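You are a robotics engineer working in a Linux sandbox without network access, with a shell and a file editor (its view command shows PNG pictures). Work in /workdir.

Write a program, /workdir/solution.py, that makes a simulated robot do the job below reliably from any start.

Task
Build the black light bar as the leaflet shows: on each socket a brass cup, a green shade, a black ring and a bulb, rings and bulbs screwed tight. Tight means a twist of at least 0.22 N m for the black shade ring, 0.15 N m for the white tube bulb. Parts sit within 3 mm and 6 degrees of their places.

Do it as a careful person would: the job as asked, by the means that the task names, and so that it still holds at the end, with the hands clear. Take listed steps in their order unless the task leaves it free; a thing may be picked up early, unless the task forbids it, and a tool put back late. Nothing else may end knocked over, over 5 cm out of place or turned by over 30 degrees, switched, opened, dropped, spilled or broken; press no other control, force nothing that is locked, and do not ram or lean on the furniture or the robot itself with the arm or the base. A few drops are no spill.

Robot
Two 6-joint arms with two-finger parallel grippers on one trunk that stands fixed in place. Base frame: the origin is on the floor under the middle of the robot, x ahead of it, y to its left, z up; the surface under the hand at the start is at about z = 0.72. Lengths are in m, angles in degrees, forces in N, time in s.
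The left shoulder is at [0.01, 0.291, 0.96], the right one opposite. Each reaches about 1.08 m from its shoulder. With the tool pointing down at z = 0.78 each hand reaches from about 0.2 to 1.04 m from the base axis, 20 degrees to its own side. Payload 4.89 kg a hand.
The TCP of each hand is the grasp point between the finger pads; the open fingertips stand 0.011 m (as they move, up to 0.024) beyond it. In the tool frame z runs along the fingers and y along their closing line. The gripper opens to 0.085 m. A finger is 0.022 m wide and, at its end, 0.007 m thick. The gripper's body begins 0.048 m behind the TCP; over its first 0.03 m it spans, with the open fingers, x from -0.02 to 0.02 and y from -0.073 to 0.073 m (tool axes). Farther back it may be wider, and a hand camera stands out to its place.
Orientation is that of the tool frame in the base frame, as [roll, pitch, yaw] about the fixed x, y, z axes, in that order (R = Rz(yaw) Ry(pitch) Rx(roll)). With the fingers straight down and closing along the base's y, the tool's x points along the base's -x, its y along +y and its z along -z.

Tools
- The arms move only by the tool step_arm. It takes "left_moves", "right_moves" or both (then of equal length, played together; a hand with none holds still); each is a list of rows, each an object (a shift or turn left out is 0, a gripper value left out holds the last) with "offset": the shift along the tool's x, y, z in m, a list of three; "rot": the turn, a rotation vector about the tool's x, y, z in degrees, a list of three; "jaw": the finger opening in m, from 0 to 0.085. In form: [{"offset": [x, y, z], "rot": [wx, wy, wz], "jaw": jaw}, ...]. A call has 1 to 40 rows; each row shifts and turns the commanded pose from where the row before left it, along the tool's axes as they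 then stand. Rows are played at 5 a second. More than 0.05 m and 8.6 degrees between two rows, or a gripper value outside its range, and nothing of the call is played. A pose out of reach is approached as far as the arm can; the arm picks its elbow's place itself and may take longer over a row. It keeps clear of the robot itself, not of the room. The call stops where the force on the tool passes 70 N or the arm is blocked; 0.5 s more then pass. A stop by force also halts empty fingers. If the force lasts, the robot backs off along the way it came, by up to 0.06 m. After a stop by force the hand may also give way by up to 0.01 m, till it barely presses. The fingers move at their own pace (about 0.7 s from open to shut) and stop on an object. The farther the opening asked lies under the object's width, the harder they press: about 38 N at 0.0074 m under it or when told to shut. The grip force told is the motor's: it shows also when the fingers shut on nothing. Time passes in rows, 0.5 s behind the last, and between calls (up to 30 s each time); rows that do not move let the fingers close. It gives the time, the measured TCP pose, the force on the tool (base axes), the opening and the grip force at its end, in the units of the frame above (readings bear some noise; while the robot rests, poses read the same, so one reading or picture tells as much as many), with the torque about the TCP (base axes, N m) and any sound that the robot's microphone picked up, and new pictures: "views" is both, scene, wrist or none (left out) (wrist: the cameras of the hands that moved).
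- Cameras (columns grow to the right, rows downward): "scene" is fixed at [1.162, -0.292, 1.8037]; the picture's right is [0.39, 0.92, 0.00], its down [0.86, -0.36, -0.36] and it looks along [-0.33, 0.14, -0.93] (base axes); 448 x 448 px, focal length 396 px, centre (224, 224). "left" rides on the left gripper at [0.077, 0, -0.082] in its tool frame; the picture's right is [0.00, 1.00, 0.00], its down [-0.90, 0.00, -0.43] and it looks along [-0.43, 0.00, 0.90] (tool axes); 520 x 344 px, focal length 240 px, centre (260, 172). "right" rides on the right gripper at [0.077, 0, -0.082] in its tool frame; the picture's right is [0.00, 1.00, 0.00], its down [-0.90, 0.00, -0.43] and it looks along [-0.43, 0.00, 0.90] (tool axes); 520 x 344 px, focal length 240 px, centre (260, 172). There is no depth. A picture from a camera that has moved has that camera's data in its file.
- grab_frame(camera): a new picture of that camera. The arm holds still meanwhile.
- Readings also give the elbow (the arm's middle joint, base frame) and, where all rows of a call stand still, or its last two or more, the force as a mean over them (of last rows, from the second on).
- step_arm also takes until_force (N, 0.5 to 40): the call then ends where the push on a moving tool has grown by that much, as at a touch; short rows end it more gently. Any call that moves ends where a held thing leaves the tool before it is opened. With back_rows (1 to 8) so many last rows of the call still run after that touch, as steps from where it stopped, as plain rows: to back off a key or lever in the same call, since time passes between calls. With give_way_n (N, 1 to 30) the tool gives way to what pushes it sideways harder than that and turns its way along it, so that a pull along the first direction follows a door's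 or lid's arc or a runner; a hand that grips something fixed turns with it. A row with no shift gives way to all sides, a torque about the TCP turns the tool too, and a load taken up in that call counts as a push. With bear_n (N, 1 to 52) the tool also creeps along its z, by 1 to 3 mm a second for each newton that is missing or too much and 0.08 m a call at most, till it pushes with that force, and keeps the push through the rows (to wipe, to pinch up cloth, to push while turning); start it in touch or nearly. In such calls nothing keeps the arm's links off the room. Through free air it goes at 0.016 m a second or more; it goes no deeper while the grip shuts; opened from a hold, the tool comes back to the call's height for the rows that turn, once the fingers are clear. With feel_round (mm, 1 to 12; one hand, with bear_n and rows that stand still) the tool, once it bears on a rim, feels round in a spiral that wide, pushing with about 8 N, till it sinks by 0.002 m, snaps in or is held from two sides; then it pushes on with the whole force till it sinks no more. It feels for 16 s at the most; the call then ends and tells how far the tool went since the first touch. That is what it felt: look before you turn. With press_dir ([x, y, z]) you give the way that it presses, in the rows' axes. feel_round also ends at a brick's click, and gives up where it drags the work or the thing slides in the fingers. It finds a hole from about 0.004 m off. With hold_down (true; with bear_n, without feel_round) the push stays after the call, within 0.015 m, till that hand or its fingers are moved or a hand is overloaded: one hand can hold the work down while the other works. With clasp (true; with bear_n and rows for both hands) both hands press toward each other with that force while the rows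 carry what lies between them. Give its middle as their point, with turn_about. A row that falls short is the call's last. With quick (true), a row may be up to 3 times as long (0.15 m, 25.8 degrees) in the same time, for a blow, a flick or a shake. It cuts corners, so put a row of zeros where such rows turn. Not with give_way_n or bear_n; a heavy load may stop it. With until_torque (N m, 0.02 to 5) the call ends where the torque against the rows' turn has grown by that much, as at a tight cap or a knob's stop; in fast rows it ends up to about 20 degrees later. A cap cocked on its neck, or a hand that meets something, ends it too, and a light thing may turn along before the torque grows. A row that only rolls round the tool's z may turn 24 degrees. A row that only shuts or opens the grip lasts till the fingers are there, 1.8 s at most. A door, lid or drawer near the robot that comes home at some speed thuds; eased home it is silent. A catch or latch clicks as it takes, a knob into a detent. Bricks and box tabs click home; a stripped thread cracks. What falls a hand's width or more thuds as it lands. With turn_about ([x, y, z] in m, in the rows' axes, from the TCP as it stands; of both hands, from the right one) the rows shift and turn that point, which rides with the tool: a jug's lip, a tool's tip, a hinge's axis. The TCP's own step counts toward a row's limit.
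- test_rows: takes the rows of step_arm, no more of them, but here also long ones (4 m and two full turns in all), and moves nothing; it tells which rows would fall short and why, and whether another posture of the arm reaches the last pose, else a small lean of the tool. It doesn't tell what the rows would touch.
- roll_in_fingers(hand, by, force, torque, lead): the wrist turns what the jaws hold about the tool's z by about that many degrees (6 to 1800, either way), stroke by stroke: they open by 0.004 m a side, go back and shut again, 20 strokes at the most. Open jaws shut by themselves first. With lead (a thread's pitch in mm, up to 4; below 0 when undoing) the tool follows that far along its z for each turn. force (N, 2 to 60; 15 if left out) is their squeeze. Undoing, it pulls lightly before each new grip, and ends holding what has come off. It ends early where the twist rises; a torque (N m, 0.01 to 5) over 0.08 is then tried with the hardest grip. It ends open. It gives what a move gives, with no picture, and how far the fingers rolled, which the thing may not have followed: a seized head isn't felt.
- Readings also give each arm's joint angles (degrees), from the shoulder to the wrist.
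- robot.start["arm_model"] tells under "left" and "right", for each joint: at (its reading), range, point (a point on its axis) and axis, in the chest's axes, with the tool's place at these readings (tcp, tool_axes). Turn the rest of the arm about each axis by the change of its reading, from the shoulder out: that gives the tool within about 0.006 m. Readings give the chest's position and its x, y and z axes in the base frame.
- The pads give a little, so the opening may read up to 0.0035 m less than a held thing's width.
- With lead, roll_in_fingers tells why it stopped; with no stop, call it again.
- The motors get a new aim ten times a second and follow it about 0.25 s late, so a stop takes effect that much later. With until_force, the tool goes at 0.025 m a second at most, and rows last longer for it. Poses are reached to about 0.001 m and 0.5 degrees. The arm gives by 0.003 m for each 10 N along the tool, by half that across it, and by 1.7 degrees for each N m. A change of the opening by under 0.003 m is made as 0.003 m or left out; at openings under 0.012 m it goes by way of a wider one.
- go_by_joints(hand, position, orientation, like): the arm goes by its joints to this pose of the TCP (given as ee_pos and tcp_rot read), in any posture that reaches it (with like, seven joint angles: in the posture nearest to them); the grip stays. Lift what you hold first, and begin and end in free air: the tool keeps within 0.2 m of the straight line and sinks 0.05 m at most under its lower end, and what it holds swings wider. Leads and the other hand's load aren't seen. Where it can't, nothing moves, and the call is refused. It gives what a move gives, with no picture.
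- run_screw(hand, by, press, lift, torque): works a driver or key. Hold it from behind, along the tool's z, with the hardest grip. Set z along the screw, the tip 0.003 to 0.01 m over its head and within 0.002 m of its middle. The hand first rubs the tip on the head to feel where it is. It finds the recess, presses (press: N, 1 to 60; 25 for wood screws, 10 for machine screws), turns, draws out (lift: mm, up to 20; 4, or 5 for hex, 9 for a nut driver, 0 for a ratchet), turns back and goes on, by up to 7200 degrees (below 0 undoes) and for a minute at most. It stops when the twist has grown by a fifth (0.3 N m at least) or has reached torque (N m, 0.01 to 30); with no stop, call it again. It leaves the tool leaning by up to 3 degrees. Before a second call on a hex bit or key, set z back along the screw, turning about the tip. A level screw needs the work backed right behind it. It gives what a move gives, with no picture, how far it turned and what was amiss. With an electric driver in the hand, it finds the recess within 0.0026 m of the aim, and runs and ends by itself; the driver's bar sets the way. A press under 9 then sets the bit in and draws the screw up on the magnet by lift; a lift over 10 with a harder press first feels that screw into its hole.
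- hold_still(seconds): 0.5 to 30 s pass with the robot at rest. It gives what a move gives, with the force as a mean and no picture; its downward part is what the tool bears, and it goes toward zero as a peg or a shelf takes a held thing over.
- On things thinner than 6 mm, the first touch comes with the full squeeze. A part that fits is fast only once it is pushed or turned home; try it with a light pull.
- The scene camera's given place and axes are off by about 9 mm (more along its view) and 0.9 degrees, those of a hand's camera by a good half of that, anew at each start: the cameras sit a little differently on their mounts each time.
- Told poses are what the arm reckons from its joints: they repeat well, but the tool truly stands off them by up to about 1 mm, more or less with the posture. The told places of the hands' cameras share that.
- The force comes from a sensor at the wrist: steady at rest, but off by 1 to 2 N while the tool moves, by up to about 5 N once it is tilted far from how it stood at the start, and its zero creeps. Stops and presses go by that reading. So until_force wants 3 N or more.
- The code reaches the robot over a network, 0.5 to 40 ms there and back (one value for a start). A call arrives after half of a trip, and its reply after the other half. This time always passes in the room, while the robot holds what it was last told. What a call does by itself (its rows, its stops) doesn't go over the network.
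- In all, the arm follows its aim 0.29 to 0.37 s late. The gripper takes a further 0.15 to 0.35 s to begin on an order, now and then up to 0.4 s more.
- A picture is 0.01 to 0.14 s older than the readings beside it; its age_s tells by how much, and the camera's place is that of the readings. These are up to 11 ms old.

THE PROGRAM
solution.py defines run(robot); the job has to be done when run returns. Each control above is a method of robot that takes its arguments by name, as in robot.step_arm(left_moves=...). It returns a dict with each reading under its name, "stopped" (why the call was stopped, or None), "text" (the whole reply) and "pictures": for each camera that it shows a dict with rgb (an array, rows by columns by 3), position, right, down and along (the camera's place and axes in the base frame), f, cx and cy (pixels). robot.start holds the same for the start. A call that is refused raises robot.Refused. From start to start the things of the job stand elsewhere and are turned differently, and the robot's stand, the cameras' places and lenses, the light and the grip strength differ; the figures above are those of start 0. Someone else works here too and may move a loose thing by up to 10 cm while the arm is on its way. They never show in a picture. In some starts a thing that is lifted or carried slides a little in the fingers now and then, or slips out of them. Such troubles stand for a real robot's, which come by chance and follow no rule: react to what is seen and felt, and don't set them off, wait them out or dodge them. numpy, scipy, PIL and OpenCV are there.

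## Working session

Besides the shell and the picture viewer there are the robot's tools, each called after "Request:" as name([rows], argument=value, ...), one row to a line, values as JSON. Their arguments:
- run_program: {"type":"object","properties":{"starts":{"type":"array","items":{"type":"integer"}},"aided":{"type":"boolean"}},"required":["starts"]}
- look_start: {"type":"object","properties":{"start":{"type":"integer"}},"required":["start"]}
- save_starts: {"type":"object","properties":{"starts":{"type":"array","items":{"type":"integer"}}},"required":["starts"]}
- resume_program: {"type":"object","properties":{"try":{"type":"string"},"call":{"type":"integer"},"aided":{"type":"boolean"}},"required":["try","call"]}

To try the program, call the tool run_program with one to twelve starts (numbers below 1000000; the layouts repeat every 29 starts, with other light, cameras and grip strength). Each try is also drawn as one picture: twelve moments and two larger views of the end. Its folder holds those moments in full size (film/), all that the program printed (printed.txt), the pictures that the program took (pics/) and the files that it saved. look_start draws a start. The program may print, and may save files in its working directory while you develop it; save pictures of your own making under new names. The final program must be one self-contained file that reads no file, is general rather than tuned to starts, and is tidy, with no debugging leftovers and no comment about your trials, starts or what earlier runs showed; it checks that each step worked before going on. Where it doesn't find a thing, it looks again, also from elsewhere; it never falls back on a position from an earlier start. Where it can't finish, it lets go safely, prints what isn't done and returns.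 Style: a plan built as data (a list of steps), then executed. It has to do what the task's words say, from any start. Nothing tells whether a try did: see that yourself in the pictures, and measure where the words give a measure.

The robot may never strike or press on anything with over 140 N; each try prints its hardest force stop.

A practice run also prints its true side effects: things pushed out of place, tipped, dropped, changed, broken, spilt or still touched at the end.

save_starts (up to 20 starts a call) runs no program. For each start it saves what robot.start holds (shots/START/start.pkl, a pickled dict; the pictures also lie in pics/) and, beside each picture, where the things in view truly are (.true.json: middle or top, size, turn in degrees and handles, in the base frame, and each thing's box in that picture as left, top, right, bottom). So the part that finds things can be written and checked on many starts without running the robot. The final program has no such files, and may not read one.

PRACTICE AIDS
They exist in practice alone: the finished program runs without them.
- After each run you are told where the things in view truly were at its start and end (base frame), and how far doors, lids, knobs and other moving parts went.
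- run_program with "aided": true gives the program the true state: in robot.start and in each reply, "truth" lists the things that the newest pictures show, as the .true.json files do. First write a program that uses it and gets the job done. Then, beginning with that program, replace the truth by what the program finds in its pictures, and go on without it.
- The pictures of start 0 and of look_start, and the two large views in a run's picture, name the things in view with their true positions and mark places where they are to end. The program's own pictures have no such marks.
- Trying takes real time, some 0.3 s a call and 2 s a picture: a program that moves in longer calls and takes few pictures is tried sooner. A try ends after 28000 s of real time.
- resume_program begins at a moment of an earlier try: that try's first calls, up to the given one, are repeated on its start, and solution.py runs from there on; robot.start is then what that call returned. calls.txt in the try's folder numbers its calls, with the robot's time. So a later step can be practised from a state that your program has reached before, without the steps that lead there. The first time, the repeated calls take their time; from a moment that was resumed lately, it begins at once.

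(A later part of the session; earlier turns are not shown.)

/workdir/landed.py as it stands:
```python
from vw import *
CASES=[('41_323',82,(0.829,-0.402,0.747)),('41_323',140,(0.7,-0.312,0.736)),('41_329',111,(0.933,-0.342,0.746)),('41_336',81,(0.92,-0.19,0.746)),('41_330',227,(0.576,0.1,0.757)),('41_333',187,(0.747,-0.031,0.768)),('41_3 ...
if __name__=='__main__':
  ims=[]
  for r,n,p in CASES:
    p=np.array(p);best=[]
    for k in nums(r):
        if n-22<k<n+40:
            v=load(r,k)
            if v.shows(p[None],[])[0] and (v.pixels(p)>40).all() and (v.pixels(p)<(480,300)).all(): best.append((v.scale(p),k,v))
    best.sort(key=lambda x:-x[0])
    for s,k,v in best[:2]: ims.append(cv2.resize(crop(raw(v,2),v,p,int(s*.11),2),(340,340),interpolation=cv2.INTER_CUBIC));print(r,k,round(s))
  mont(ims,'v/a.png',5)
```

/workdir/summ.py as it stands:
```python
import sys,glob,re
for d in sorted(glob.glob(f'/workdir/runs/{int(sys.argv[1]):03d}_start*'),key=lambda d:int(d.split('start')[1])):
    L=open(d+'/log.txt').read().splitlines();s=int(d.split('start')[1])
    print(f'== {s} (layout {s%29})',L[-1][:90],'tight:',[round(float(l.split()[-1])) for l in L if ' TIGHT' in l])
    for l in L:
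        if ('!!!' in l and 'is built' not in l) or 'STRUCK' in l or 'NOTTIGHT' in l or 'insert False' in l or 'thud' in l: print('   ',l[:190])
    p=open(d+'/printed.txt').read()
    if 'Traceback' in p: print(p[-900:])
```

Request:
run_program(starts=[1015,1016,1017,1018,1019,1020,1021,1022,1023,1024,1025,1026])

```text
start 1015: the program ran to its end; ended at 1701 s after 383 calls; force stops 0; side effects: none; picture: runs/042_start1015/film.png
truly, at the start (base frame, m): brass socket cup middle [0.673, -0.494, 0.733], turned 115.0 degrees; green enamel shade middle [0.749, -0.262, 0.742], turned 91.0 degrees; brass socket cup middle [0.813, -0.388, 0.733], turned 60.0 degrees; green enamel shade middle [0.767, -0.106, 0.742], turned 93.0 degrees; brass socket cup middle [0.952, -0.549, 0.733], turned -45.0 degrees; green enamel shade middle [0.752, 0.042, 0.742], turned 89.0 degrees; black shade ring middle [0.806, -0.475, 0.728], turned -180.0 degrees; white tube bulb middle [0.763, 0.265, 0.742], turned 69.0 degrees; black shade ring middle [0.725, -0.391, 0.728], turned -107.0 degrees; white tube bulb middle [1.011, -0.039, 0.742], turned -67.0 degrees; black shade ring middle [0.978, -0.413, 0.728], turned -145.0 degrees; white tube bulb middle [0.976, 0.317, 0.742], turned -59.0 degrees; leaflet middle [0.546, -0.062, 0.853], turned 82.0 degrees; bulb block middle [0.83, 0.19, 0.732], turned 90.0 degrees; black light bar middle [0.9, -0.11, 0.757], turned 90.0 degrees
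truly, at the end (base frame, m): brass socket cup middle [0.895, -0.11, 0.758], turned -149.0 degrees; green enamel shade middle [0.896, -0.109, 0.793], turned 76.0 degrees; brass socket cup middle [0.897, -0.26, 0.758], turned 71.0 degrees; green enamel shade middle [0.895, 0.041, 0.793], turned 146.0 degrees; brass socket cup middle [0.894, 0.041, 0.758], turned 23.0 degrees; green enamel shade middle [0.896, -0.259, 0.793], turned 63.0 degrees; black shade ring middle [0.896, -0.11, 0.782], turned -106.0 degrees; white tube bulb middle [0.897, -0.26, 0.823], turned 175.0 degrees; black shade ring middle [0.897, -0.26, 0.782], turned -173.0 degrees; white tube bulb middle [0.896, -0.11, 0.824], turned 160.0 degrees; black shade ring middle [0.895, 0.04, 0.782], turned -140.0 degrees; white tube bulb middle [0.895, 0.04, 0.824], turned 112.0 degrees
Trouble with 'put on the second ring': the fingers found 40 mm where the ring should be.
The light bar is built.

start 1016: the program ran to its end; ended at 1529 s after 344 calls; force stops 0; side effects: none; picture: runs/042_start1016/film.png
truly, at the start (base frame, m): brass socket cup middle [0.708, -0.495, 0.733], turned 101.0 degrees; green enamel shade middle [0.689, -0.364, 0.742], turned 92.0 degrees; brass socket cup middle [0.661, -0.586, 0.733], turned -97.0 degrees; green enamel shade middle [0.691, -0.198, 0.742], turned 89.0 degrees; brass socket cup middle [0.954, -0.268, 0.733], turned -38.0 degrees; green enamel shade middle [0.687, -0.047, 0.742], turned 82.0 degrees; black shade ring middle [0.925, -0.528, 0.728], turned -121.0 degrees; white tube bulb middle [0.965, -0.082, 0.742], turned -49.0 degrees; black shade ring middle [0.796, -0.597, 0.728], turned -57.0 degrees; white tube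 bulb middle [0.764, 0.078, 0.775], turned 94.0 degrees; black shade ring middle [0.95, -0.402, 0.728], turned 175.0 degrees; white tube bulb middle [0.688, 0.188, 0.742], turned 128.0 degrees; leaflet middle [0.496, -0.154, 0.853], turned 92.0 degrees; bulb block middle [0.764, 0.078, 0.732], turned 94.0 degrees; walnut cup peg middle [0.666, 0.36, 0.759], turned 90.0 degrees
truly, at the end (base frame, m): brass socket cup middle [0.847, -0.06, 0.758], turned 150.0 degrees; green enamel shade middle [0.843, -0.359, 0.793], turned 87.0 degrees; brass socket cup middle [0.846, -0.209, 0.758], turned -12.0 degrees; green enamel shade middle [0.848, -0.06, 0.793], turned 100.0 degrees; brass socket cup middle [0.844, -0.359, 0.758], turned -50.0 degrees; green enamel shade middle [0.846, -0.209, 0.793], turned 79.0 degrees; black shade ring middle [0.846, -0.21, 0.782], turned -123.0 degrees; white tube bulb middle [0.844, -0.36, 0.824], turned -176.0 degrees; black shade ring middle [0.844, -0.36, 0.782], turned -4.0 degrees; white tube bulb middle [0.846, -0.21, 0.824], turned 55.0 degrees; black shade ring middle [0.847, -0.06, 0.782], turned 50.0 degrees; white tube bulb middle [0.847, -0.06, 0.824], turned 109.0 degrees; leaflet middle [0.491, 0.73, 0.853], turned 90.0 degrees; leaflet middle [0.496, -0.154, 0.853], turned 92.0 degrees; walnut cup peg middle [0.666, 0.47, 0.759], turned 90.0 degrees; walnut cup peg middle [0.666, 0.415, 0.759], turned 90.0 degrees
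Trouble with 'put on the first cup': the fingers found 40 mm where the cup should be.
The light bar is built.

start 1017: the program ran to its end; ended at 1561 s after 346 calls; force stops 0; side effects: none; picture: runs/042_start1017/film.png
truly, at the start (base frame, m): brass socket cup middle [0.476, -0.408, 0.733], turned 71.0 degrees; green enamel shade middle [0.67, -0.261, 0.742], turned 90.0 degrees; brass socket cup middle [0.716, -0.53, 0.733], turned 92.0 degrees; green enamel shade middle [0.642, -0.118, 0.742], turned 89.0 degrees; brass socket cup middle [0.911, -0.135, 0.733], turned 91.0 degrees; green enamel shade middle [0.658, 0.067, 0.742], turned 79.0 degrees; black shade ring middle [0.835, -0.439, 0.728], turned 93.0 degrees; white tube bulb middle [0.819, 0.299, 0.742], turned -93.0 degrees; black shade ring middle [0.623, -0.414, 0.728], turned -10.0 degrees; white tube bulb middle [0.914, 0.197, 0.741], turned -66.0 degrees; black shade ring middle [0.744, -0.413, 0.728], turned -134.0 degrees; white tube bulb middle [0.662, 0.323, 0.742], turned -13.0 degrees; bulb block middle [0.73, 0.19, 0.732], turned 90.0 degrees; leaflet middle [0.429, -0.112, 0.853], turned 90.0 degrees; walnut cup peg middle [0.616, 0.46, 0.759], turned 90.0 degrees; walnut cup peg middle [0.664, 0.46, 0.759], turned 90.0 degrees
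truly, at the end (base frame, m): brass socket cup middle [0.799, -0.258, 0.758], turned 92.0 degrees; green enamel shade middle [0.798, 0.041, 0.793], turned 111.0 degrees; brass socket cup middle [0.798, 0.041, 0.758], turned -177.0 degrees; green enamel shade middle [0.799, -0.11, 0.793], turned 95.0 degrees; brass socket cup middle [0.8, -0.109, 0.758], turned 70.0 degrees; green enamel shade middle [0.799, -0.259, 0.793], turned 49.0 degrees; black shade ring middle [0.799, -0.259, 0.782], turned 22.0 degrees; white tube bulb middle [0.799, -0.259, 0.824], turned 105.0 degrees; black shade ring middle [0.799, -0.109, 0.782], turned 1.0 degrees; white tube bulb middle [0.799, -0.109, 0.824], turned -165.0 degrees; black shade ring middle [0.799, 0.041, 0.782], turned -113.0 degrees; white tube bulb middle [0.799, 0.041, 0.824], turned 136.0 degrees; walnut cup peg middle [0.616, 0.46, 0.759], turned 90.0 degrees; walnut cup peg middle [0.616, 0.515, 0.759], turned 90.0 degrees; walnut cup peg middle [0.616, 0.57, 0.759], turned 90.0 degrees; walnut cup peg middle [0.664, 0.46, 0.759], turned 90.0 degrees
The light bar is built.

start 1018: the program ran to its end; ended at 1758 s after 392 calls; force stops 0; side effects: none; picture: runs/042_start1018/film.png
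truly, at the start (base frame, m): brass socket cup middle [0.698, -0.383, 0.733], turned 91.0 degrees; green enamel shade middle [0.71, -0.267, 0.742], turned -6.0 degrees; brass socket cup middle [0.89, -0.4, 0.733], turned 99.0 degrees; green enamel shade middle [0.663, -0.109, 0.742], turned 94.0 degrees; brass socket cup middle [0.568, -0.415, 0.733], turned -105.0 degrees; green enamel shade middle [0.699, 0.038, 0.742], turned 90.0 degrees; black shade ring middle [0.918, -0.505, 0.728], turned -72.0 degrees; white tube bulb middle [0.923, 0.294, 0.742], turned 81.0 degrees; black shade ring middle [0.7, -0.497, 0.728], turned -4.0 degrees; white tube bulb middle [0.807, 0.164, 0.775], turned 95.0 degrees; black shade ring middle [0.787, -0.438, 0.728], turned 156.0 degrees; white tube bulb middle [0.759, 0.333, 0.742], turned 152.0 degrees; leaflet middle [0.468, -0.152, 0.853], turned 90.0 degrees; bulb block middle [0.807, 0.164, 0.732], turned 95.0 degrees; walnut cup peg middle [0.666, 0.46, 0.759], turned 90.0 degrees
truly, at the end (base frame, m): brass socket cup middle [0.845, -0.109, 0.758], turned 75.0 degrees; green enamel shade middle [0.844, -0.109, 0.793], turned 7.0 degrees; brass socket cup middle [0.845, -0.259, 0.758], turned 110.0 degrees; green enamel shade middle [0.844, -0.258, 0.793], turned 73.0 degrees; brass socket cup middle [0.845, 0.041, 0.758], turned 158.0 degrees; green enamel shade middle [0.844, 0.041, 0.793], turned 80.0 degrees; black shade ring middle [0.844, 0.041, 0.782], turned 16.0 degrees; white tube bulb middle [0.845, -0.259, 0.824], turned 122.0 degrees; black shade ring middle [0.845, -0.109, 0.782], turned 77.0 degrees; white tube bulb middle [0.845, -0.109, 0.824], turned 87.0 degrees; black shade ring middle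 [0.845, -0.259, 0.782], turned -160.0 degrees; white tube bulb middle [0.844, 0.041, 0.824], turned 140.0 degrees; leaflet middle [0.468, -0.152, 0.853], turned 90.0 degrees; walnut cup peg middle [0.666, 0.46, 0.759], turned 90.0 degrees
Trouble with 'put on the second cup': the cup slipped out of the right hand.
Trouble with 'put on the second cup': the fingers found 40 mm where the cup should be.
The light bar is built.

start 1019: the program ran to its end; ended at 1531 s after 322 calls; force stops 0; side effects: none; picture: runs/042_start1019/film.png
truly, at the start (base frame, m): brass socket cup middle [0.585, -0.496, 0.733], turned -121.0 degrees; green enamel shade middle [0.709, -0.307, 0.742], turned 97.0 degrees; brass socket cup middle [0.725, -0.441, 0.733], turned -58.0 degrees; green enamel shade middle [0.663, -0.151, 0.742], turned -93.0 degrees; brass socket cup middle [0.963, -0.403, 0.733], turned -41.0 degrees; green enamel shade middle [0.665, 0.006, 0.742], turned 98.0 degrees; black shade ring middle [0.708, -0.591, 0.728], turned -176.0 degrees; white tube bulb middle [0.974, 0.071, 0.742], turned 36.0 degrees; black shade ring middle [0.839, -0.599, 0.728], turned -173.0 degrees; white tube bulb middle [0.905, 0.218, 0.742], turned -126.0 degrees; black shade ring middle [0.866, -0.513, 0.728], turned 54.0 degrees; white tube bulb middle [0.655, 0.21, 0.742], turned -89.0 degrees; bulb block middle [0.78, 0.14, 0.732], turned 90.0 degrees; leaflet middle [0.474, -0.168, 0.853], turned 90.0 degrees; black light bar middle [0.85, -0.16, 0.757], turned 90.0 degrees; walnut cup peg middle [0.666, 0.41, 0.759], turned 90.0 degrees
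truly, at the end (base frame, m): brass socket cup middle [0.846, -0.159, 0.758], turned -93.0 degrees; green enamel shade middle [0.846, -0.31, 0.793], turned 99.0 degrees; brass socket cup middle [0.848, -0.31, 0.758], turned -42.0 degrees; green enamel shade middle [0.847, -0.009, 0.793], turned -40.0 degrees; brass socket cup middle [0.847, -0.009, 0.758], turned -19.0 degrees; green enamel shade middle [0.847, -0.16, 0.793], turned 82.0 degrees; black shade ring middle [0.847, -0.01, 0.782], turned -105.0 degrees; white tube bulb middle [0.847, -0.31, 0.824], turned 164.0 degrees; black shade ring middle [0.847, -0.16, 0.782], turned -92.0 degrees; white tube bulb middle [0.847, -0.16, 0.824], turned 129.0 degrees; black shade ring middle [0.847, -0.31, 0.782], turned 127.0 degrees; white tube bulb middle [0.847, -0.01, 0.824], turned 123.0 degrees; leaflet middle [0.474, -0.168, 0.853], turned 90.0 degrees; walnut cup peg middle [0.666, 0.465, 0.759], turned 90.0 degrees; walnut cup peg middle [0.666, 0.41, 0.759], turned 90.0 degrees; walnut cup peg middle [0.666, 0.52, 0.759], turned 90.0 degrees
The light bar is built.

start 1020: the program ran to its end; ended at 1596 s after 341 calls; force stops 0; side effects: none; picture: runs/042_start1020/film.png
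truly, at the start (base frame, m): brass socket cup middle [0.654, -0.52, 0.733], turned -144.0 degrees; green enamel shade middle [0.662, -0.388, 0.742], turned 82.0 degrees; brass socket cup middle [0.912, -0.402, 0.733], turned 113.0 degrees; green enamel shade middle [0.667, -0.132, 0.742], turned 94.0 degrees; brass socket cup middle [0.912, -0.503, 0.733], turned -27.0 degrees; green enamel shade middle [0.657, 0.045, 0.742], turned 90.0 degrees; black shade ring middle [0.814, -0.409, 0.728], turned 38.0 degrees; white tube bulb middle [0.734, 0.289, 0.742], turned 76.0 degrees; black shade ring middle [0.912, -0.298, 0.728], turned 105.0 degrees; white tube bulb middle [0.864, 0.299, 0.742], turned 162.0 degrees; black shade ring middle [0.755, -0.52, 0.728], turned -63.0 degrees; white tube bulb middle [0.533, 0.134, 0.742], turned -23.0 degrees; bulb block middle [0.73, 0.19, 0.732], turned 90.0 degrees; leaflet middle [0.456, -0.187, 0.853], turned 84.0 degrees; walnut cup peg middle [0.616, 0.46, 0.759], turned 90.0 degrees; walnut cup peg middle [0.664, 0.46, 0.759], turned 90.0 degrees
truly, at the end (base frame, m): brass socket cup middle [0.798, 0.039, 0.758], turned -24.0 degrees; green enamel shade middle [0.798, 0.039, 0.793], turned 115.0 degrees; brass socket cup middle [0.795, -0.261, 0.758], turned 120.0 degrees; green enamel shade middle [0.796, -0.26, 0.793], turned 80.0 degrees; green enamel shade middle [0.797, -0.111, 0.793], turned 73.0 degrees; black shade ring middle [0.796, -0.26, 0.782], turned 31.0 degrees; white tube bulb middle [0.796, -0.26, 0.824], turned 122.0 degrees; black shade ring middle [0.799, 0.04, 0.782], turned -21.0 degrees; white tube bulb middle [0.797, -0.11, 0.824], turned 128.0 degrees; black shade ring middle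 [0.797, -0.11, 0.782], turned 16.0 degrees; white tube bulb middle [0.799, 0.04, 0.824], turned 140.0 degrees; leaflet middle [0.456, -0.187, 0.853], turned 84.0 degrees; walnut cup peg middle [0.616, 0.46, 0.759], turned 90.0 degrees; walnut cup peg middle [0.616, 0.515, 0.759], turned 90.0 degrees; walnut cup peg middle [0.664, 0.46, 0.759], turned 90.0 degrees; walnut cup peg middle [0.664, 0.515, 0.759], turned 90.0 degrees
The light bar is built.

start 1021: the program ran to its end; ended at 1716 s after 364 calls; force stops 0; side effects: none; picture: runs/042_start1021/film.png
truly, at the start (base frame, m): brass socket cup middle [0.579, 0.45, 0.733], turned -20.0 degrees; green enamel shade middle [0.66, 0.272, 0.742], turned -90.0 degrees; brass socket cup middle [0.45, 0.407, 0.733], turned -23.0 degrees; green enamel shade middle [0.691, 0.128, 0.742], turned -89.0 degrees; brass socket cup middle [0.414, 0.529, 0.733], turned 177.0 degrees; green enamel shade middle [0.657, -0.031, 0.742], turned -163.0 degrees; black shade ring middle [0.581, 0.542, 0.728], turned 57.0 degrees; white tube bulb middle [0.398, 0.025, 0.742], turned 63.0 degrees; black shade ring middle [0.812, 0.357, 0.728], turned 88.0 degrees; white tube bulb middle [0.505, -0.3, 0.742], turned 113.0 degrees; black shade ring middle [0.78, 0.445, 0.728], turned -100.0 degrees; white tube bulb middle [0.395, -0.098, 0.742], turned 8.0 degrees; bulb block middle [0.57, -0.19, 0.732], turned -90.0 degrees; black light bar middle [0.5, 0.11, 0.757], turned -90.0 degrees; leaflet middle [0.87, 0.043, 0.853], turned -90.0 degrees; short notched divider middle [0.485, -0.435, 0.748], turned -90.0 degrees
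truly, at the end (base frame, m): green enamel shade middle [0.499, -0.039, 0.793], turned -118.0 degrees; green enamel shade middle [0.499, 0.26, 0.793], turned -83.0 degrees; brass socket cup middle [0.498, -0.039, 0.758], turned 48.0 degrees; green enamel shade middle [0.499, 0.11, 0.793], turned -149.0 degrees; black shade ring middle [0.499, -0.04, 0.782], turned -64.0 degrees; white tube bulb middle [0.5, 0.26, 0.824], turned -34.0 degrees; black shade ring middle [0.499, 0.11, 0.782], turned 148.0 degrees; white tube bulb middle [0.499, 0.11, 0.824], turned -164.0 degrees; black shade ring middle [0.5, 0.26, 0.782], turned 176.0 degrees; white tube bulb middle [0.499, -0.04, 0.824], turned 11.0 degrees; short notched divider middle [0.485, -0.435, 0.748], turned -90.0 degrees; short notched divider middle [0.485, -0.475, 0.748], turned -90.0 degrees; long plain divider middle [0.485, -0.515, 0.748], turned -90.0 degrees; long notched divider middle [0.485, -0.555, 0.748], turned -90.0 degrees; divider rack middle [0.485, -0.515, 0.73], turned -90.0 degrees; long plain divider middle [0.485, -0.595, 0.748], turned -90.0 degrees
Trouble with 'put on the third ring': the fingers found 41 mm where the ring should be.
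The light bar is built.

start 1022: the program ran to its end; ended at 1701 s after 356 calls; force stops 0; side effects: none; picture: runs/042_start1022/film.png
truly, at the start (base frame, m): brass socket cup middle [0.566, -0.514, 0.733], turned -9.0 degrees; green enamel shade middle [0.698, -0.387, 0.742], turned 90.0 degrees; brass socket cup middle [0.839, -0.377, 0.733], turned -82.0 degrees; green enamel shade middle [0.751, -0.165, 0.742], turned 79.0 degrees; brass socket cup middle [1.025, -0.54, 0.733], turned -156.0 degrees; green enamel shade middle [0.73, 0.03, 0.742], turned -9.0 degrees; black shade ring middle [0.929, -0.519, 0.728], turned 76.0 degrees; white tube bulb middle [1.003, -0.029, 0.742], turned 150.0 degrees; black shade ring middle [0.68, -0.533, 0.728], turned 67.0 degrees; white tube bulb middle [0.83, 0.19, 0.775], turned 90.0 degrees; black shade ring middle [0.926, -0.42, 0.728], turned 13.0 degrees; white tube bulb middle [0.902, 0.318, 0.742], turned 177.0 degrees; leaflet middle [0.518, -0.094, 0.853], turned 91.0 degrees; bulb block middle [0.83, 0.19, 0.732], turned 90.0 degrees
truly, at the end (base frame, m): green enamel shade middle [0.897, -0.262, 0.793], turned 99.0 degrees; brass socket cup middle [0.898, -0.262, 0.758], turned -79.0 degrees; green enamel shade middle [0.897, -0.112, 0.793], turned 55.0 degrees; green enamel shade middle [0.897, 0.037, 0.793], turned 36.0 degrees; black shade ring middle [0.898, -0.112, 0.782], turned 155.0 degrees; white tube bulb middle [0.898, -0.262, 0.824], turned 110.0 degrees; black shade ring middle [0.898, 0.038, 0.782], turned 138.0 degrees; white tube bulb middle [0.898, -0.112, 0.824], turned 71.0 degrees; black shade ring middle [0.898, -0.262, 0.782], turned 48.0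 degrees; white tube bulb middle [0.898, 0.038, 0.824], turned 142.0 degrees
The light bar is built.

start 1023: the program ran to its end; ended at 1578 s after 346 calls; force stops 0; side effects: none; picture: runs/042_start1023/film.png
truly, at the start (base frame, m): brass socket cup middle [0.764, -0.413, 0.733], turned 25.0 degrees; green enamel shade middle [0.766, -0.268, 0.742], turned 88.0 degrees; brass socket cup middle [0.969, -0.416, 0.733], turned 172.0 degrees; green enamel shade middle [0.764, -0.114, 0.742], turned 89.0 degrees; brass socket cup middle [1.007, -0.171, 0.733], turned 69.0 degrees; green enamel shade middle [0.77, 0.03, 0.742], turned 89.0 degrees; black shade ring middle [0.857, -0.507, 0.728], turned 16.0 degrees; white tube bulb middle [0.612, 0.215, 0.742], turned -161.0 degrees; black shade ring middle [0.599, -0.378, 0.728], turned -84.0 degrees; white tube bulb middle [0.933, 0.296, 0.742], turned 51.0 degrees; black shade ring middle [1.003, -0.289, 0.728], turned 19.0 degrees; white tube bulb middle [0.783, 0.285, 0.742], turned -94.0 degrees; leaflet middle [0.557, -0.094, 0.853], turned 95.0 degrees; bulb block middle [0.83, 0.19, 0.732], turned 90.0 degrees
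truly, at the end (base frame, m): brass socket cup middle [0.897, -0.259, 0.758], turned 35.0 degrees; green enamel shade middle [0.897, -0.259, 0.793], turned 98.0 degrees; green enamel shade middle [0.896, -0.109, 0.793], turned 67.0 degrees; green enamel shade middle [0.894, 0.041, 0.793], turned 145.0 degrees; black shade ring middle [0.895, 0.041, 0.782], turned 108.0 degrees; white tube bulb middle [0.897, -0.259, 0.824], turned 106.0 degrees; black shade ring middle [0.896, -0.109, 0.782], turned -147.0 degrees; white tube bulb middle [0.896, -0.109, 0.823], turned 119.0 degrees; black shade ring middle [0.897, -0.259, 0.782], turned -4.0 degrees; white tube bulb middle [0.895, 0.041, 0.823], turned 123.0 degrees
The light bar is built.

start 1024: the program ran to its end; ended at 1592 s after 355 calls; force stops 0; side effects: none; picture: runs/042_start1024/film.png
truly, at the start (base frame, m): brass socket cup middle [0.593, -0.383, 0.733], turned 169.0 degrees; green enamel shade middle [0.7, -0.263, 0.742], turned 98.0 degrees; brass socket cup middle [0.958, -0.216, 0.733], turned -137.0 degrees; green enamel shade middle [0.674, -0.108, 0.742], turned -95.0 degrees; brass socket cup middle [0.746, -0.435, 0.733], turned 160.0 degrees; green enamel shade middle [0.698, 0.046, 0.742], turned 89.0 degrees; black shade ring middle [0.828, -0.543, 0.728], turned 91.0 degrees; white tube bulb middle [0.607, 0.197, 0.742], turned -15.0 degrees; black shade ring middle [0.567, -0.475, 0.728], turned 109.0 degrees; white tube bulb middle [0.796, 0.259, 0.742], turned -86.0 degrees; black shade ring middle [0.897, -0.408, 0.728], turned 141.0 degrees; white tube bulb middle [0.948, 0.264, 0.742], turned -2.0 degrees; leaflet middle [0.472, -0.123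, 0.853], turned 89.0 degrees; bulb block middle [0.78, 0.19, 0.732], turned 90.0 degrees
truly, at the end (base frame, m): brass socket cup middle [0.847, -0.259, 0.758], turned 162.0 degrees; green enamel shade middle [0.848, -0.109, 0.793], turned 113.0 degrees; brass socket cup middle [0.848, 0.04, 0.758], turned -93.0 degrees; green enamel shade middle [0.849, 0.04, 0.793], turned -91.0 degrees; green enamel shade middle [0.847, -0.26, 0.793], turned 66.0 degrees; black shade ring middle [0.849, 0.04, 0.782], turned -171.0 degrees; white tube bulb middle [0.848, -0.26, 0.824], turned 130.0 degrees; black shade ring middle [0.848, -0.26, 0.782], turned -179.0 degrees; white tube bulb middle [0.848, -0.11, 0.824], turned 104.0 degrees; black shade ring middle [0.848, -0.11, 0.782], turned 129.0 degrees; white tube bulb middle [0.849, 0.04, 0.824], turned 127.0 degrees; walnut cup peg middle [0.666, 0.46, 0.759], turned 90.0 degrees; walnut cup peg middle [0.666, 0.515, 0.759], turned 90.0 degrees; leaflet middle [0.472, -0.123, 0.853], turned 89.0 degrees
Trouble with 'put on the first ring': the fingers found 41 mm where the ring should be.
The light bar is built.

start 1025: the program ran to its end; ended at 1748 s after 386 calls; force stops 0; side effects: none; picture: runs/042_start1025/film.png
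truly, at the start (base frame, m): brass socket cup middle [0.727, -0.386, 0.733], turned 133.0 degrees; green enamel shade middle [0.739, -0.268, 0.742], turned 90.0 degrees; brass socket cup middle [0.972, -0.542, 0.733], turned 87.0 degrees; green enamel shade middle [0.713, -0.122, 0.742], turned 88.0 degrees; brass socket cup middle [0.815, -0.526, 0.733], turned -26.0 degrees; green enamel shade middle [0.76, 0.049, 0.742], turned 103.0 degrees; black shade ring middle [0.562, -0.49, 0.728], turned 23.0 degrees; white tube bulb middle [0.932, 0.274, 0.742], turned 98.0 degrees; black shade ring middle [0.951, -0.394, 0.728], turned 101.0 degrees; white tube bulb middle [1.007, 0.033, 0.742], turned -171.0 degrees; black shade ring middle [1.005, -0.11, 0.728], turned -62.0 degrees; white tube bulb middle [0.704, 0.245, 0.742], turned -103.0 degrees; leaflet middle [0.519, -0.107, 0.853], turned 90.0 degrees; bulb block middle [0.83, 0.19, 0.732], turned 90.0 degrees
truly, at the end (base frame, m): brass socket cup middle [0.895, -0.26, 0.758], turned 172.0 degrees; green enamel shade middle [0.895, -0.111, 0.793], turned 76.0 degrees; green enamel shade middle [0.895, -0.261, 0.793], turned 72.0 degrees; green enamel shade middle [0.897, 0.039, 0.793], turned 134.0 degrees; black shade ring middle [0.897, 0.04, 0.782], turned 103.0 degrees; white tube bulb middle [0.895, -0.26, 0.823], turned 156.0 degrees; black shade ring middle [0.896, -0.11, 0.782], turned 61.0 degrees; white tube bulb middle [0.896, -0.11, 0.824], turned 143.0 degrees; black shade ring middle [0.895, -0.26, 0.782], turned -134.0 degrees; white tube bulb middle [0.897, 0.04, 0.824], turned 124.0 degrees
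Trouble with 'put on the second cup': the fingers found 40 mm where the cup should be.
The light bar is built.

start 1026: the program ran to its end; ended at 1535 s after 314 calls; force stops 0; side effects: none; picture: runs/042_start1026/film.png
truly, at the start (base frame, m): brass socket cup middle [0.504, 0.551, 0.733], turned 90.0 degrees; green enamel shade middle [0.674, 0.265, 0.742], turned -84.0 degrees; brass socket cup middle [0.538, 0.419, 0.733], turned 53.0 degrees; green enamel shade middle [0.643, 0.109, 0.742], turned -86.0 degrees; brass socket cup middle [0.642, 0.451, 0.733], turned -122.0 degrees; green enamel shade middle [0.645, -0.054, 0.742], turned -88.0 degrees; black shade ring middle [0.743, 0.436, 0.728], turned -169.0 degrees; white tube bulb middle [0.414, -0.227, 0.742], turned -23.0 degrees; black shade ring middle [0.383, 0.273, 0.728], turned 122.0 degrees; white tube bulb middle [0.709, -0.256, 0.742], turned 126.0 degrees; black shade ring middle [0.424, 0.381, 0.728], turned -102.0 degrees; white tube bulb middle [0.667, -0.177, 0.775], turned -83.0 degrees; bulb block middle [0.582, -0.188, 0.732], turned -83.0 degrees; black light bar middle [0.5, 0.11, 0.757], turned -90.0 degrees; leaflet middle [0.868, 0.131, 0.853], turned -92.0 degrees
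truly, at the end (base frame, m): brass socket cup middle [0.496, -0.04, 0.758], turned -23.0 degrees; green enamel shade middle [0.497, -0.04, 0.793], turned -115.0 degrees; green enamel shade middle [0.498, 0.109, 0.793], turned -72.0 degrees; green enamel shade middle [0.495, 0.259, 0.793], turned -63.0 degrees; black shade ring middle [0.497, 0.11, 0.782], turned 123.0 degrees; white tube bulb middle [0.497, 0.26, 0.824], turned -41.0 degrees; black shade ring middle [0.498, -0.04, 0.782], turned 52.0 degrees; white tube bulb middle [0.497, 0.11, 0.824], turned -46.0 degrees; black shade ring middle [0.497, 0.26, 0.782], turned -90.0 degrees; white tube bulb middle [0.498, -0.04, 0.824], turned -64.0 degrees; short notched divider middle [0.485, -0.435, 0.748], turned -90.0 degrees; short notched divider middle [0.485, -0.475, 0.748], turned -90.0 degrees; long plain divider middle [0.485, -0.515, 0.748], turned -90.0 degrees; long notched divider middle [0.485, -0.555, 0.748], turned -90.0 degrees; divider rack middle [0.485, -0.515, 0.73], turned -90.0 degrees; long plain divider middle [0.485, -0.595, 0.748], turned -90.0 degrees
The light bar is built.
```

View /workdir/runs/042_start1025/film.png

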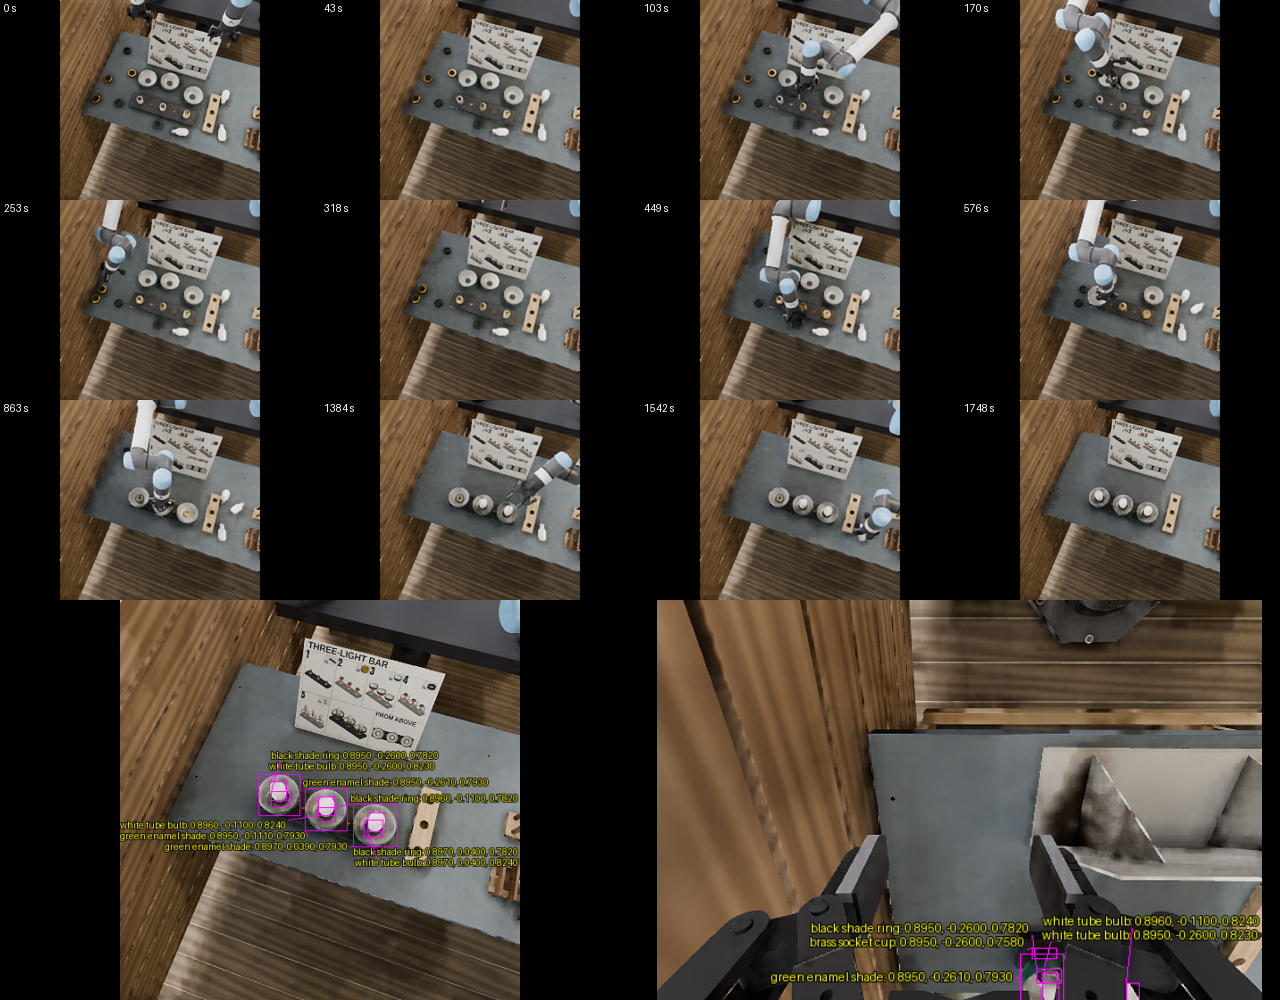

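```bash
cd /workdir && cp -r src src_v5 && python3 summ.py 42 | cut -c1-170 && python3 landed.py
```

```text
== 1015 (layout 0) [383 1701s/1262] !!! The light bar is built. tight: [1140, 1058, 1073, 1051, 1058, 1052]
    [194 692s/697] !!! Trouble with 'put on the second ring': the fingers found 40 mm where the ring should be.
== 1016 (layout 1) [344 1529s/1223] !!! The light bar is built. tight: [1061, 1055, 1055, 1053, 1053, 1054]
    [58 220s/451] !!! Trouble with 'put on the first cup': the fingers found 40 mm where the cup should be.
== 1017 (layout 2) [346 1561s/1166] !!! The light bar is built. tight: [1055, 1094, 1055, 1076, 1053, 1048]
== 1018 (layout 3) [392 1758s/1288] !!! The light bar is built. tight: [1058, 1053, 1069, 1062, 1051, 1069]
    [75 269s/465] !!! Trouble with 'put on the second cup': the cup slipped out of the right hand.
    [103 349s/505] !!! Trouble with 'put on the second cup': the fingers found 40 mm where the cup should be.
== 1019 (layout 4) [322 1531s/1150] !!! The light bar is built. tight: [1056, 1056, 1056, 1049, 1050, 1049]
== 1020 (layout 5) [341 1596s/1211] !!! The light bar is built. tight: [1057, 1072, 1057, 1055, 1073, 1051]
== 1021 (layout 6) [364 1716s/1297] !!! The light bar is built. tight: [1054, 1093, 1070, 1069, 1074, 1070]
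    [205 825s/776] !!! Trouble with 'put on the third ring': the fingers found 41 mm where the ring should be.
== 1022 (layout 7) [356 1701s/1384] !!! The light bar is built. tight: [1060, 1055, 1070, 1048, 1048, 1058]
== 1023 (layout 8) [346 1578s/1218] !!! The light bar is built. tight: [1056, 1063, 1072, 1059, 1061, 1049]
== 1024 (layout 9) [355 1592s/1227] !!! The light bar is built. tight: [1056, 1056, 1072, 1071, 1050, 1054]
    [156 500s/548] !!! Trouble with 'put on the first ring': the fingers found 41 mm where the ring should be.
== 1025 (layout 10) [386 1748s/1326] !!! The light bar is built. tight: [1055, 1061, 1071, 1048, 1039, 1053]
    [73 262s/453] !!! Trouble with 'put on the second cup': the fingers found 40 mm where the cup should be.
== 1026 (layout 11) [314 1535s/1212] !!! The light bar is built. tight: [1056, 1068, 1091, 1072, 1060, 1072]
41_323 97 1401
41_323 91 1241
41_323 144 884
41_323 162 862
41_329 129 898
41_329 127 879
41_336 94 1056
41_336 90 907
41_330 232 1044
41_330 229 835
41_333 204 1109
41_333 192 1100
41_340 229 1108
41_340 218 1067
```

```bash
cd /workdir && grep -H "slipped out" runs/0{24,28,3[0-9],40,42}_*/log.txt | cut -c1-170; grep -H "left the tool" runs/0{24,28,3[0-9],40,42}_*/log.txt | sed 's/step_arm.*tool//' | cut -c1-200; ls runs/0{24,28,38,39,42}_* -d | wc -l; grep -h LANDED runs/041*/log.txt | cut -c1-200 | head -40
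```

```text
runs/024_start46/log.txt:[95 316s/431] !!! Trouble with 'put on the first shade': the shade slipped out of the left hand.
runs/028_start69/log.txt:[95 316s/389] !!! Trouble with 'put on the third cup': the cup slipped out of the left hand.
runs/028_start80/log.txt:[67 234s/325] !!! Trouble with 'put on the first cup': the cup slipped out of the right hand.
runs/028_start80/log.txt:[154 553s/526] !!! Trouble with 'put on the second cup': the cup slipped out of the right hand.
runs/028_start80/log.txt:[247 833s/695] !!! Trouble with 'put on the third shade': the shade slipped out of the right hand.
runs/028_start86/log.txt:[76 258s/357] !!! Trouble with 'put on the second cup': the cup slipped out of the right hand.
runs/028_start86/log.txt:[89 304s/396] !!! Trouble with 'put on the second cup': the cup slipped out of the right hand.
runs/039_start305/log.txt:[169 561s/650] !!! Trouble with 'put on the third shade': the shade slipped out of the right hand.
runs/042_start1018/log.txt:[75 269s/465] !!! Trouble with 'put on the second cup': the cup slipped out of the right hand.
runs/024_start46/log.txt:[95 316s/431]      [0.7201, -0.0415, 0.8136] [180.0, -0.2, 155.5] F [-0.2, 0.0, 0.1] jaw 0.0 {}
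runs/028_start69/log.txt:[95 316s/389]      [0.5325, 0.5051, 0.8346] [179.8, 20.6, -118.2] F [0.1, -0.1, -0.2] jaw 0.0403 {'heard': 'thud'}
runs/028_start80/log.txt:[67 234s/325]      [0.9007, -0.3571, 0.8576] [-178.3, 2.6, 168.1] F [-0.2, -0.1, 0.3] jaw 0.0397 {}
runs/028_start80/log.txt:[154 553s/526]      [0.9516, -0.4068, 0.8605] [-180.0, 7.2, 174.4] F [0.0, -0.9, -0.2] jaw 0.0406 {}
runs/028_start80/log.txt:[247 833s/695]      [0.7306, -0.0787, 0.8168] [180.0, 0.1, -156.7] F [0.5, -0.3, -0.1] jaw 0.0 {}
runs/028_start86/log.txt:[76 258s/357]      [0.9273, -0.2953, 0.8588] [180.0, 6.9, -175.2] F [0.5, 1.1, -1.6] jaw 0.0402 {}
runs/028_start86/log.txt:[89 304s/396]      [0.807, -0.6201, 0.8135] [179.8, 21.2, 118.9] F [0.5, 1.9, -1.3] jaw 0.0402 {}
runs/039_start305/log.txt:[169 561s/650]      [0.6608, -0.2032, 0.8302] [-180.0, 0.0, -161.0] F [-0.1, 0.8, -0.5] jaw 0.0 {}
runs/042_start1018/log.txt:[75 269s/465]      [0.6978, -0.3827, 0.8305] [-179.9, -0.1, 134.0] F [-0.3, 0.0, -1.1] jaw 0.0399 {}
60
[111 362s/722] LANDED cup {(0.849, -0.11, 0.758): 0, (0.849, -0.259, 0.758): 0, (0.607, -0.385, 0.733): 0}
[174 561s/868] LANDED shade {(0.71, -0.267, 0.742): 0, (0.67, -0.109, 0.742): 0, (0.849, 0.04, 0.793): 0}
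[233 735s/995] LANDED shade {(0.71, -0.265, 0.742): 0, (0.68, -0.099, 0.742): 0, (0.849, 0.04, 0.793): 0}
[342 1190s/1258] LANDED ring {(0.931, -0.446, 0.728): 0, (0.848, -0.11, 0.782): 0, (0.847, -0.26, 0.782): 0}
[82 285s/519] LANDED cup {(0.585, -0.496, 0.733): 0, (0.829, -0.402, 0.747): 90, (0.963, -0.403, 0.733): 0}
[140 484s/792] LANDED cup {(0.85, -0.309, 0.758): 0, (0.7, -0.312, 0.736): 180, (0.85, -0.011, 0.758): 0}
[160 529s/659] LANDED shade {(0.8, -0.259, 0.793): 0, (0.8, 0.04, 0.793): 0, (0.661, 0.052, 0.742): 0}
[190 620s/721] LANDED shade {(0.8, -0.259, 0.793): 0, (0.801, 0.041, 0.793): 0, (0.689, -0.016, 0.742): 1}
[237 755s/836] LANDED ring {(0.818, -0.39, 0.728): 0, (0.912, -0.297, 0.728): 0, (0.755, -0.52, 0.728): 0}
[269 856s/931] LANDED ring {(0.822, -0.385, 0.728): 0, (0.912, -0.297, 0.728): 0, (0.755, -0.52, 0.728): 0}
[142 473s/725] LANDED cup {(0.579, 0.45, 0.733): 0, (0.448, 0.408, 0.733): 0, (0.414, 0.529, 0.733): 0}
[132 448s/626] LANDED shade {(0.7, -0.263, 0.742): 0, (0.674, -0.108, 0.742): 0, (0.733, 0.068, 0.742): 0}
[260 991s/1011] LANDED ring {(0.857, -0.481, 0.728): 0, (0.849, -0.11, 0.782): 0, (0.848, -0.26, 0.782): 0}
[391 1654s/1453] LANDED bulb {(0.847, -0.26, 0.824): 0, (0.796, 0.329, 0.741): 87, (0.847, 0.04, 0.824): 0}
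[422 1745s/1507] LANDED bulb {(0.847, -0.26, 0.824): 0, (0.684, 0.263, 0.742): 90, (0.847, 0.04, 0.824): 0}
[81 284s/634] LANDED cup {(0.807, -0.357, 0.733): 0, (0.972, -0.542, 0.733): 0, (0.815, -0.526, 0.733): 0}
[111 377s/706] LANDED cup {(0.933, -0.342, 0.746): 145, (0.972, -0.542, 0.733): 0, (0.815, -0.526, 0.733): 0}
[101 347s/715] LANDED cup {(0.504, 0.551, 0.733): 0, (0.499, 0.26, 0.758): 0, (0.639, 0.44, 0.733): 0}
[130 434s/809] LANDED cup {(0.504, 0.551, 0.733): 0, (0.499, 0.26, 0.758): 0, (0.526, 0.431, 0.733): 0}
[227 713s/1012] LANDED shade {(0.499, 0.261, 0.793): 0, (0.576, 0.1, 0.757): 25, (0.499, -0.039, 0.793): 0}
[108 423s/963] LANDED cup {(0.749, -0.609, 0.733): 0, (0.956, -0.601, 0.733): 0, (0.979, -0.492, 0.733): 0}
[280 986s/1331] LANDED ring {(0.658, -0.58, 0.728): 0, (0.848, -0.06, 0.782): 0, (0.861, -0.581, 0.728): 0}
[80 286s/463] LANDED cup {(0.685, -0.433, 0.733): 0, (0.844, -0.528, 0.733): 0, (0.893, -0.319, 0.733): 0}
[124 413s/580] LANDED cup {(0.684, -0.432, 0.733): 0, (0.844, -0.528, 0.733): 0, (0.799, -0.261, 0.758): 0}
[187 600s/737] LANDED shade {(0.634, -0.272, 0.742): 0, (0.654, -0.116, 0.742): 0, (0.747, -0.031, 0.768): 26}
[81 283s/683] LANDED cup {(0.984, -0.206, 0.733): 0, (0.92, -0.19, 0.746): 37, (0.868, -0.435, 0.733): 0}
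[81 292s/445] LANDED cup {(0.644, -0.379, 0.733): 0, (0.465, -0.443, 0.733): 0, (0.88, -0.211, 0.733): 0}
[216 704s/778] LANDED shade {(0.728, -0.238, 0.758): 28, (0.8, -0.11, 0.793): 0, (0.8, 0.04, 0.793): 0}
[82 289s/486] LANDED cup {(0.828, -0.358, 0.733): 0, (0.712, -0.546, 0.733): 0, (0.913, -0.182, 0.733): 0}
[126 419s/591] LANDED cup {(0.8, -0.11, 0.758): 0, (0.712, -0.546, 0.733): 0, (0.918, -0.181, 0.733): 0}
[185 595s/726] LANDED shade {(0.646, -0.279, 0.742): 0, (0.655, -0.112, 0.742): 0, (0.671, 0.011, 0.742): 0}
[230 721s/837] LANDED shade {(0.646, -0.279, 0.742): 0, (0.659, -0.133, 0.742): 0, (0.799, -0.11, 0.793): 0}
```

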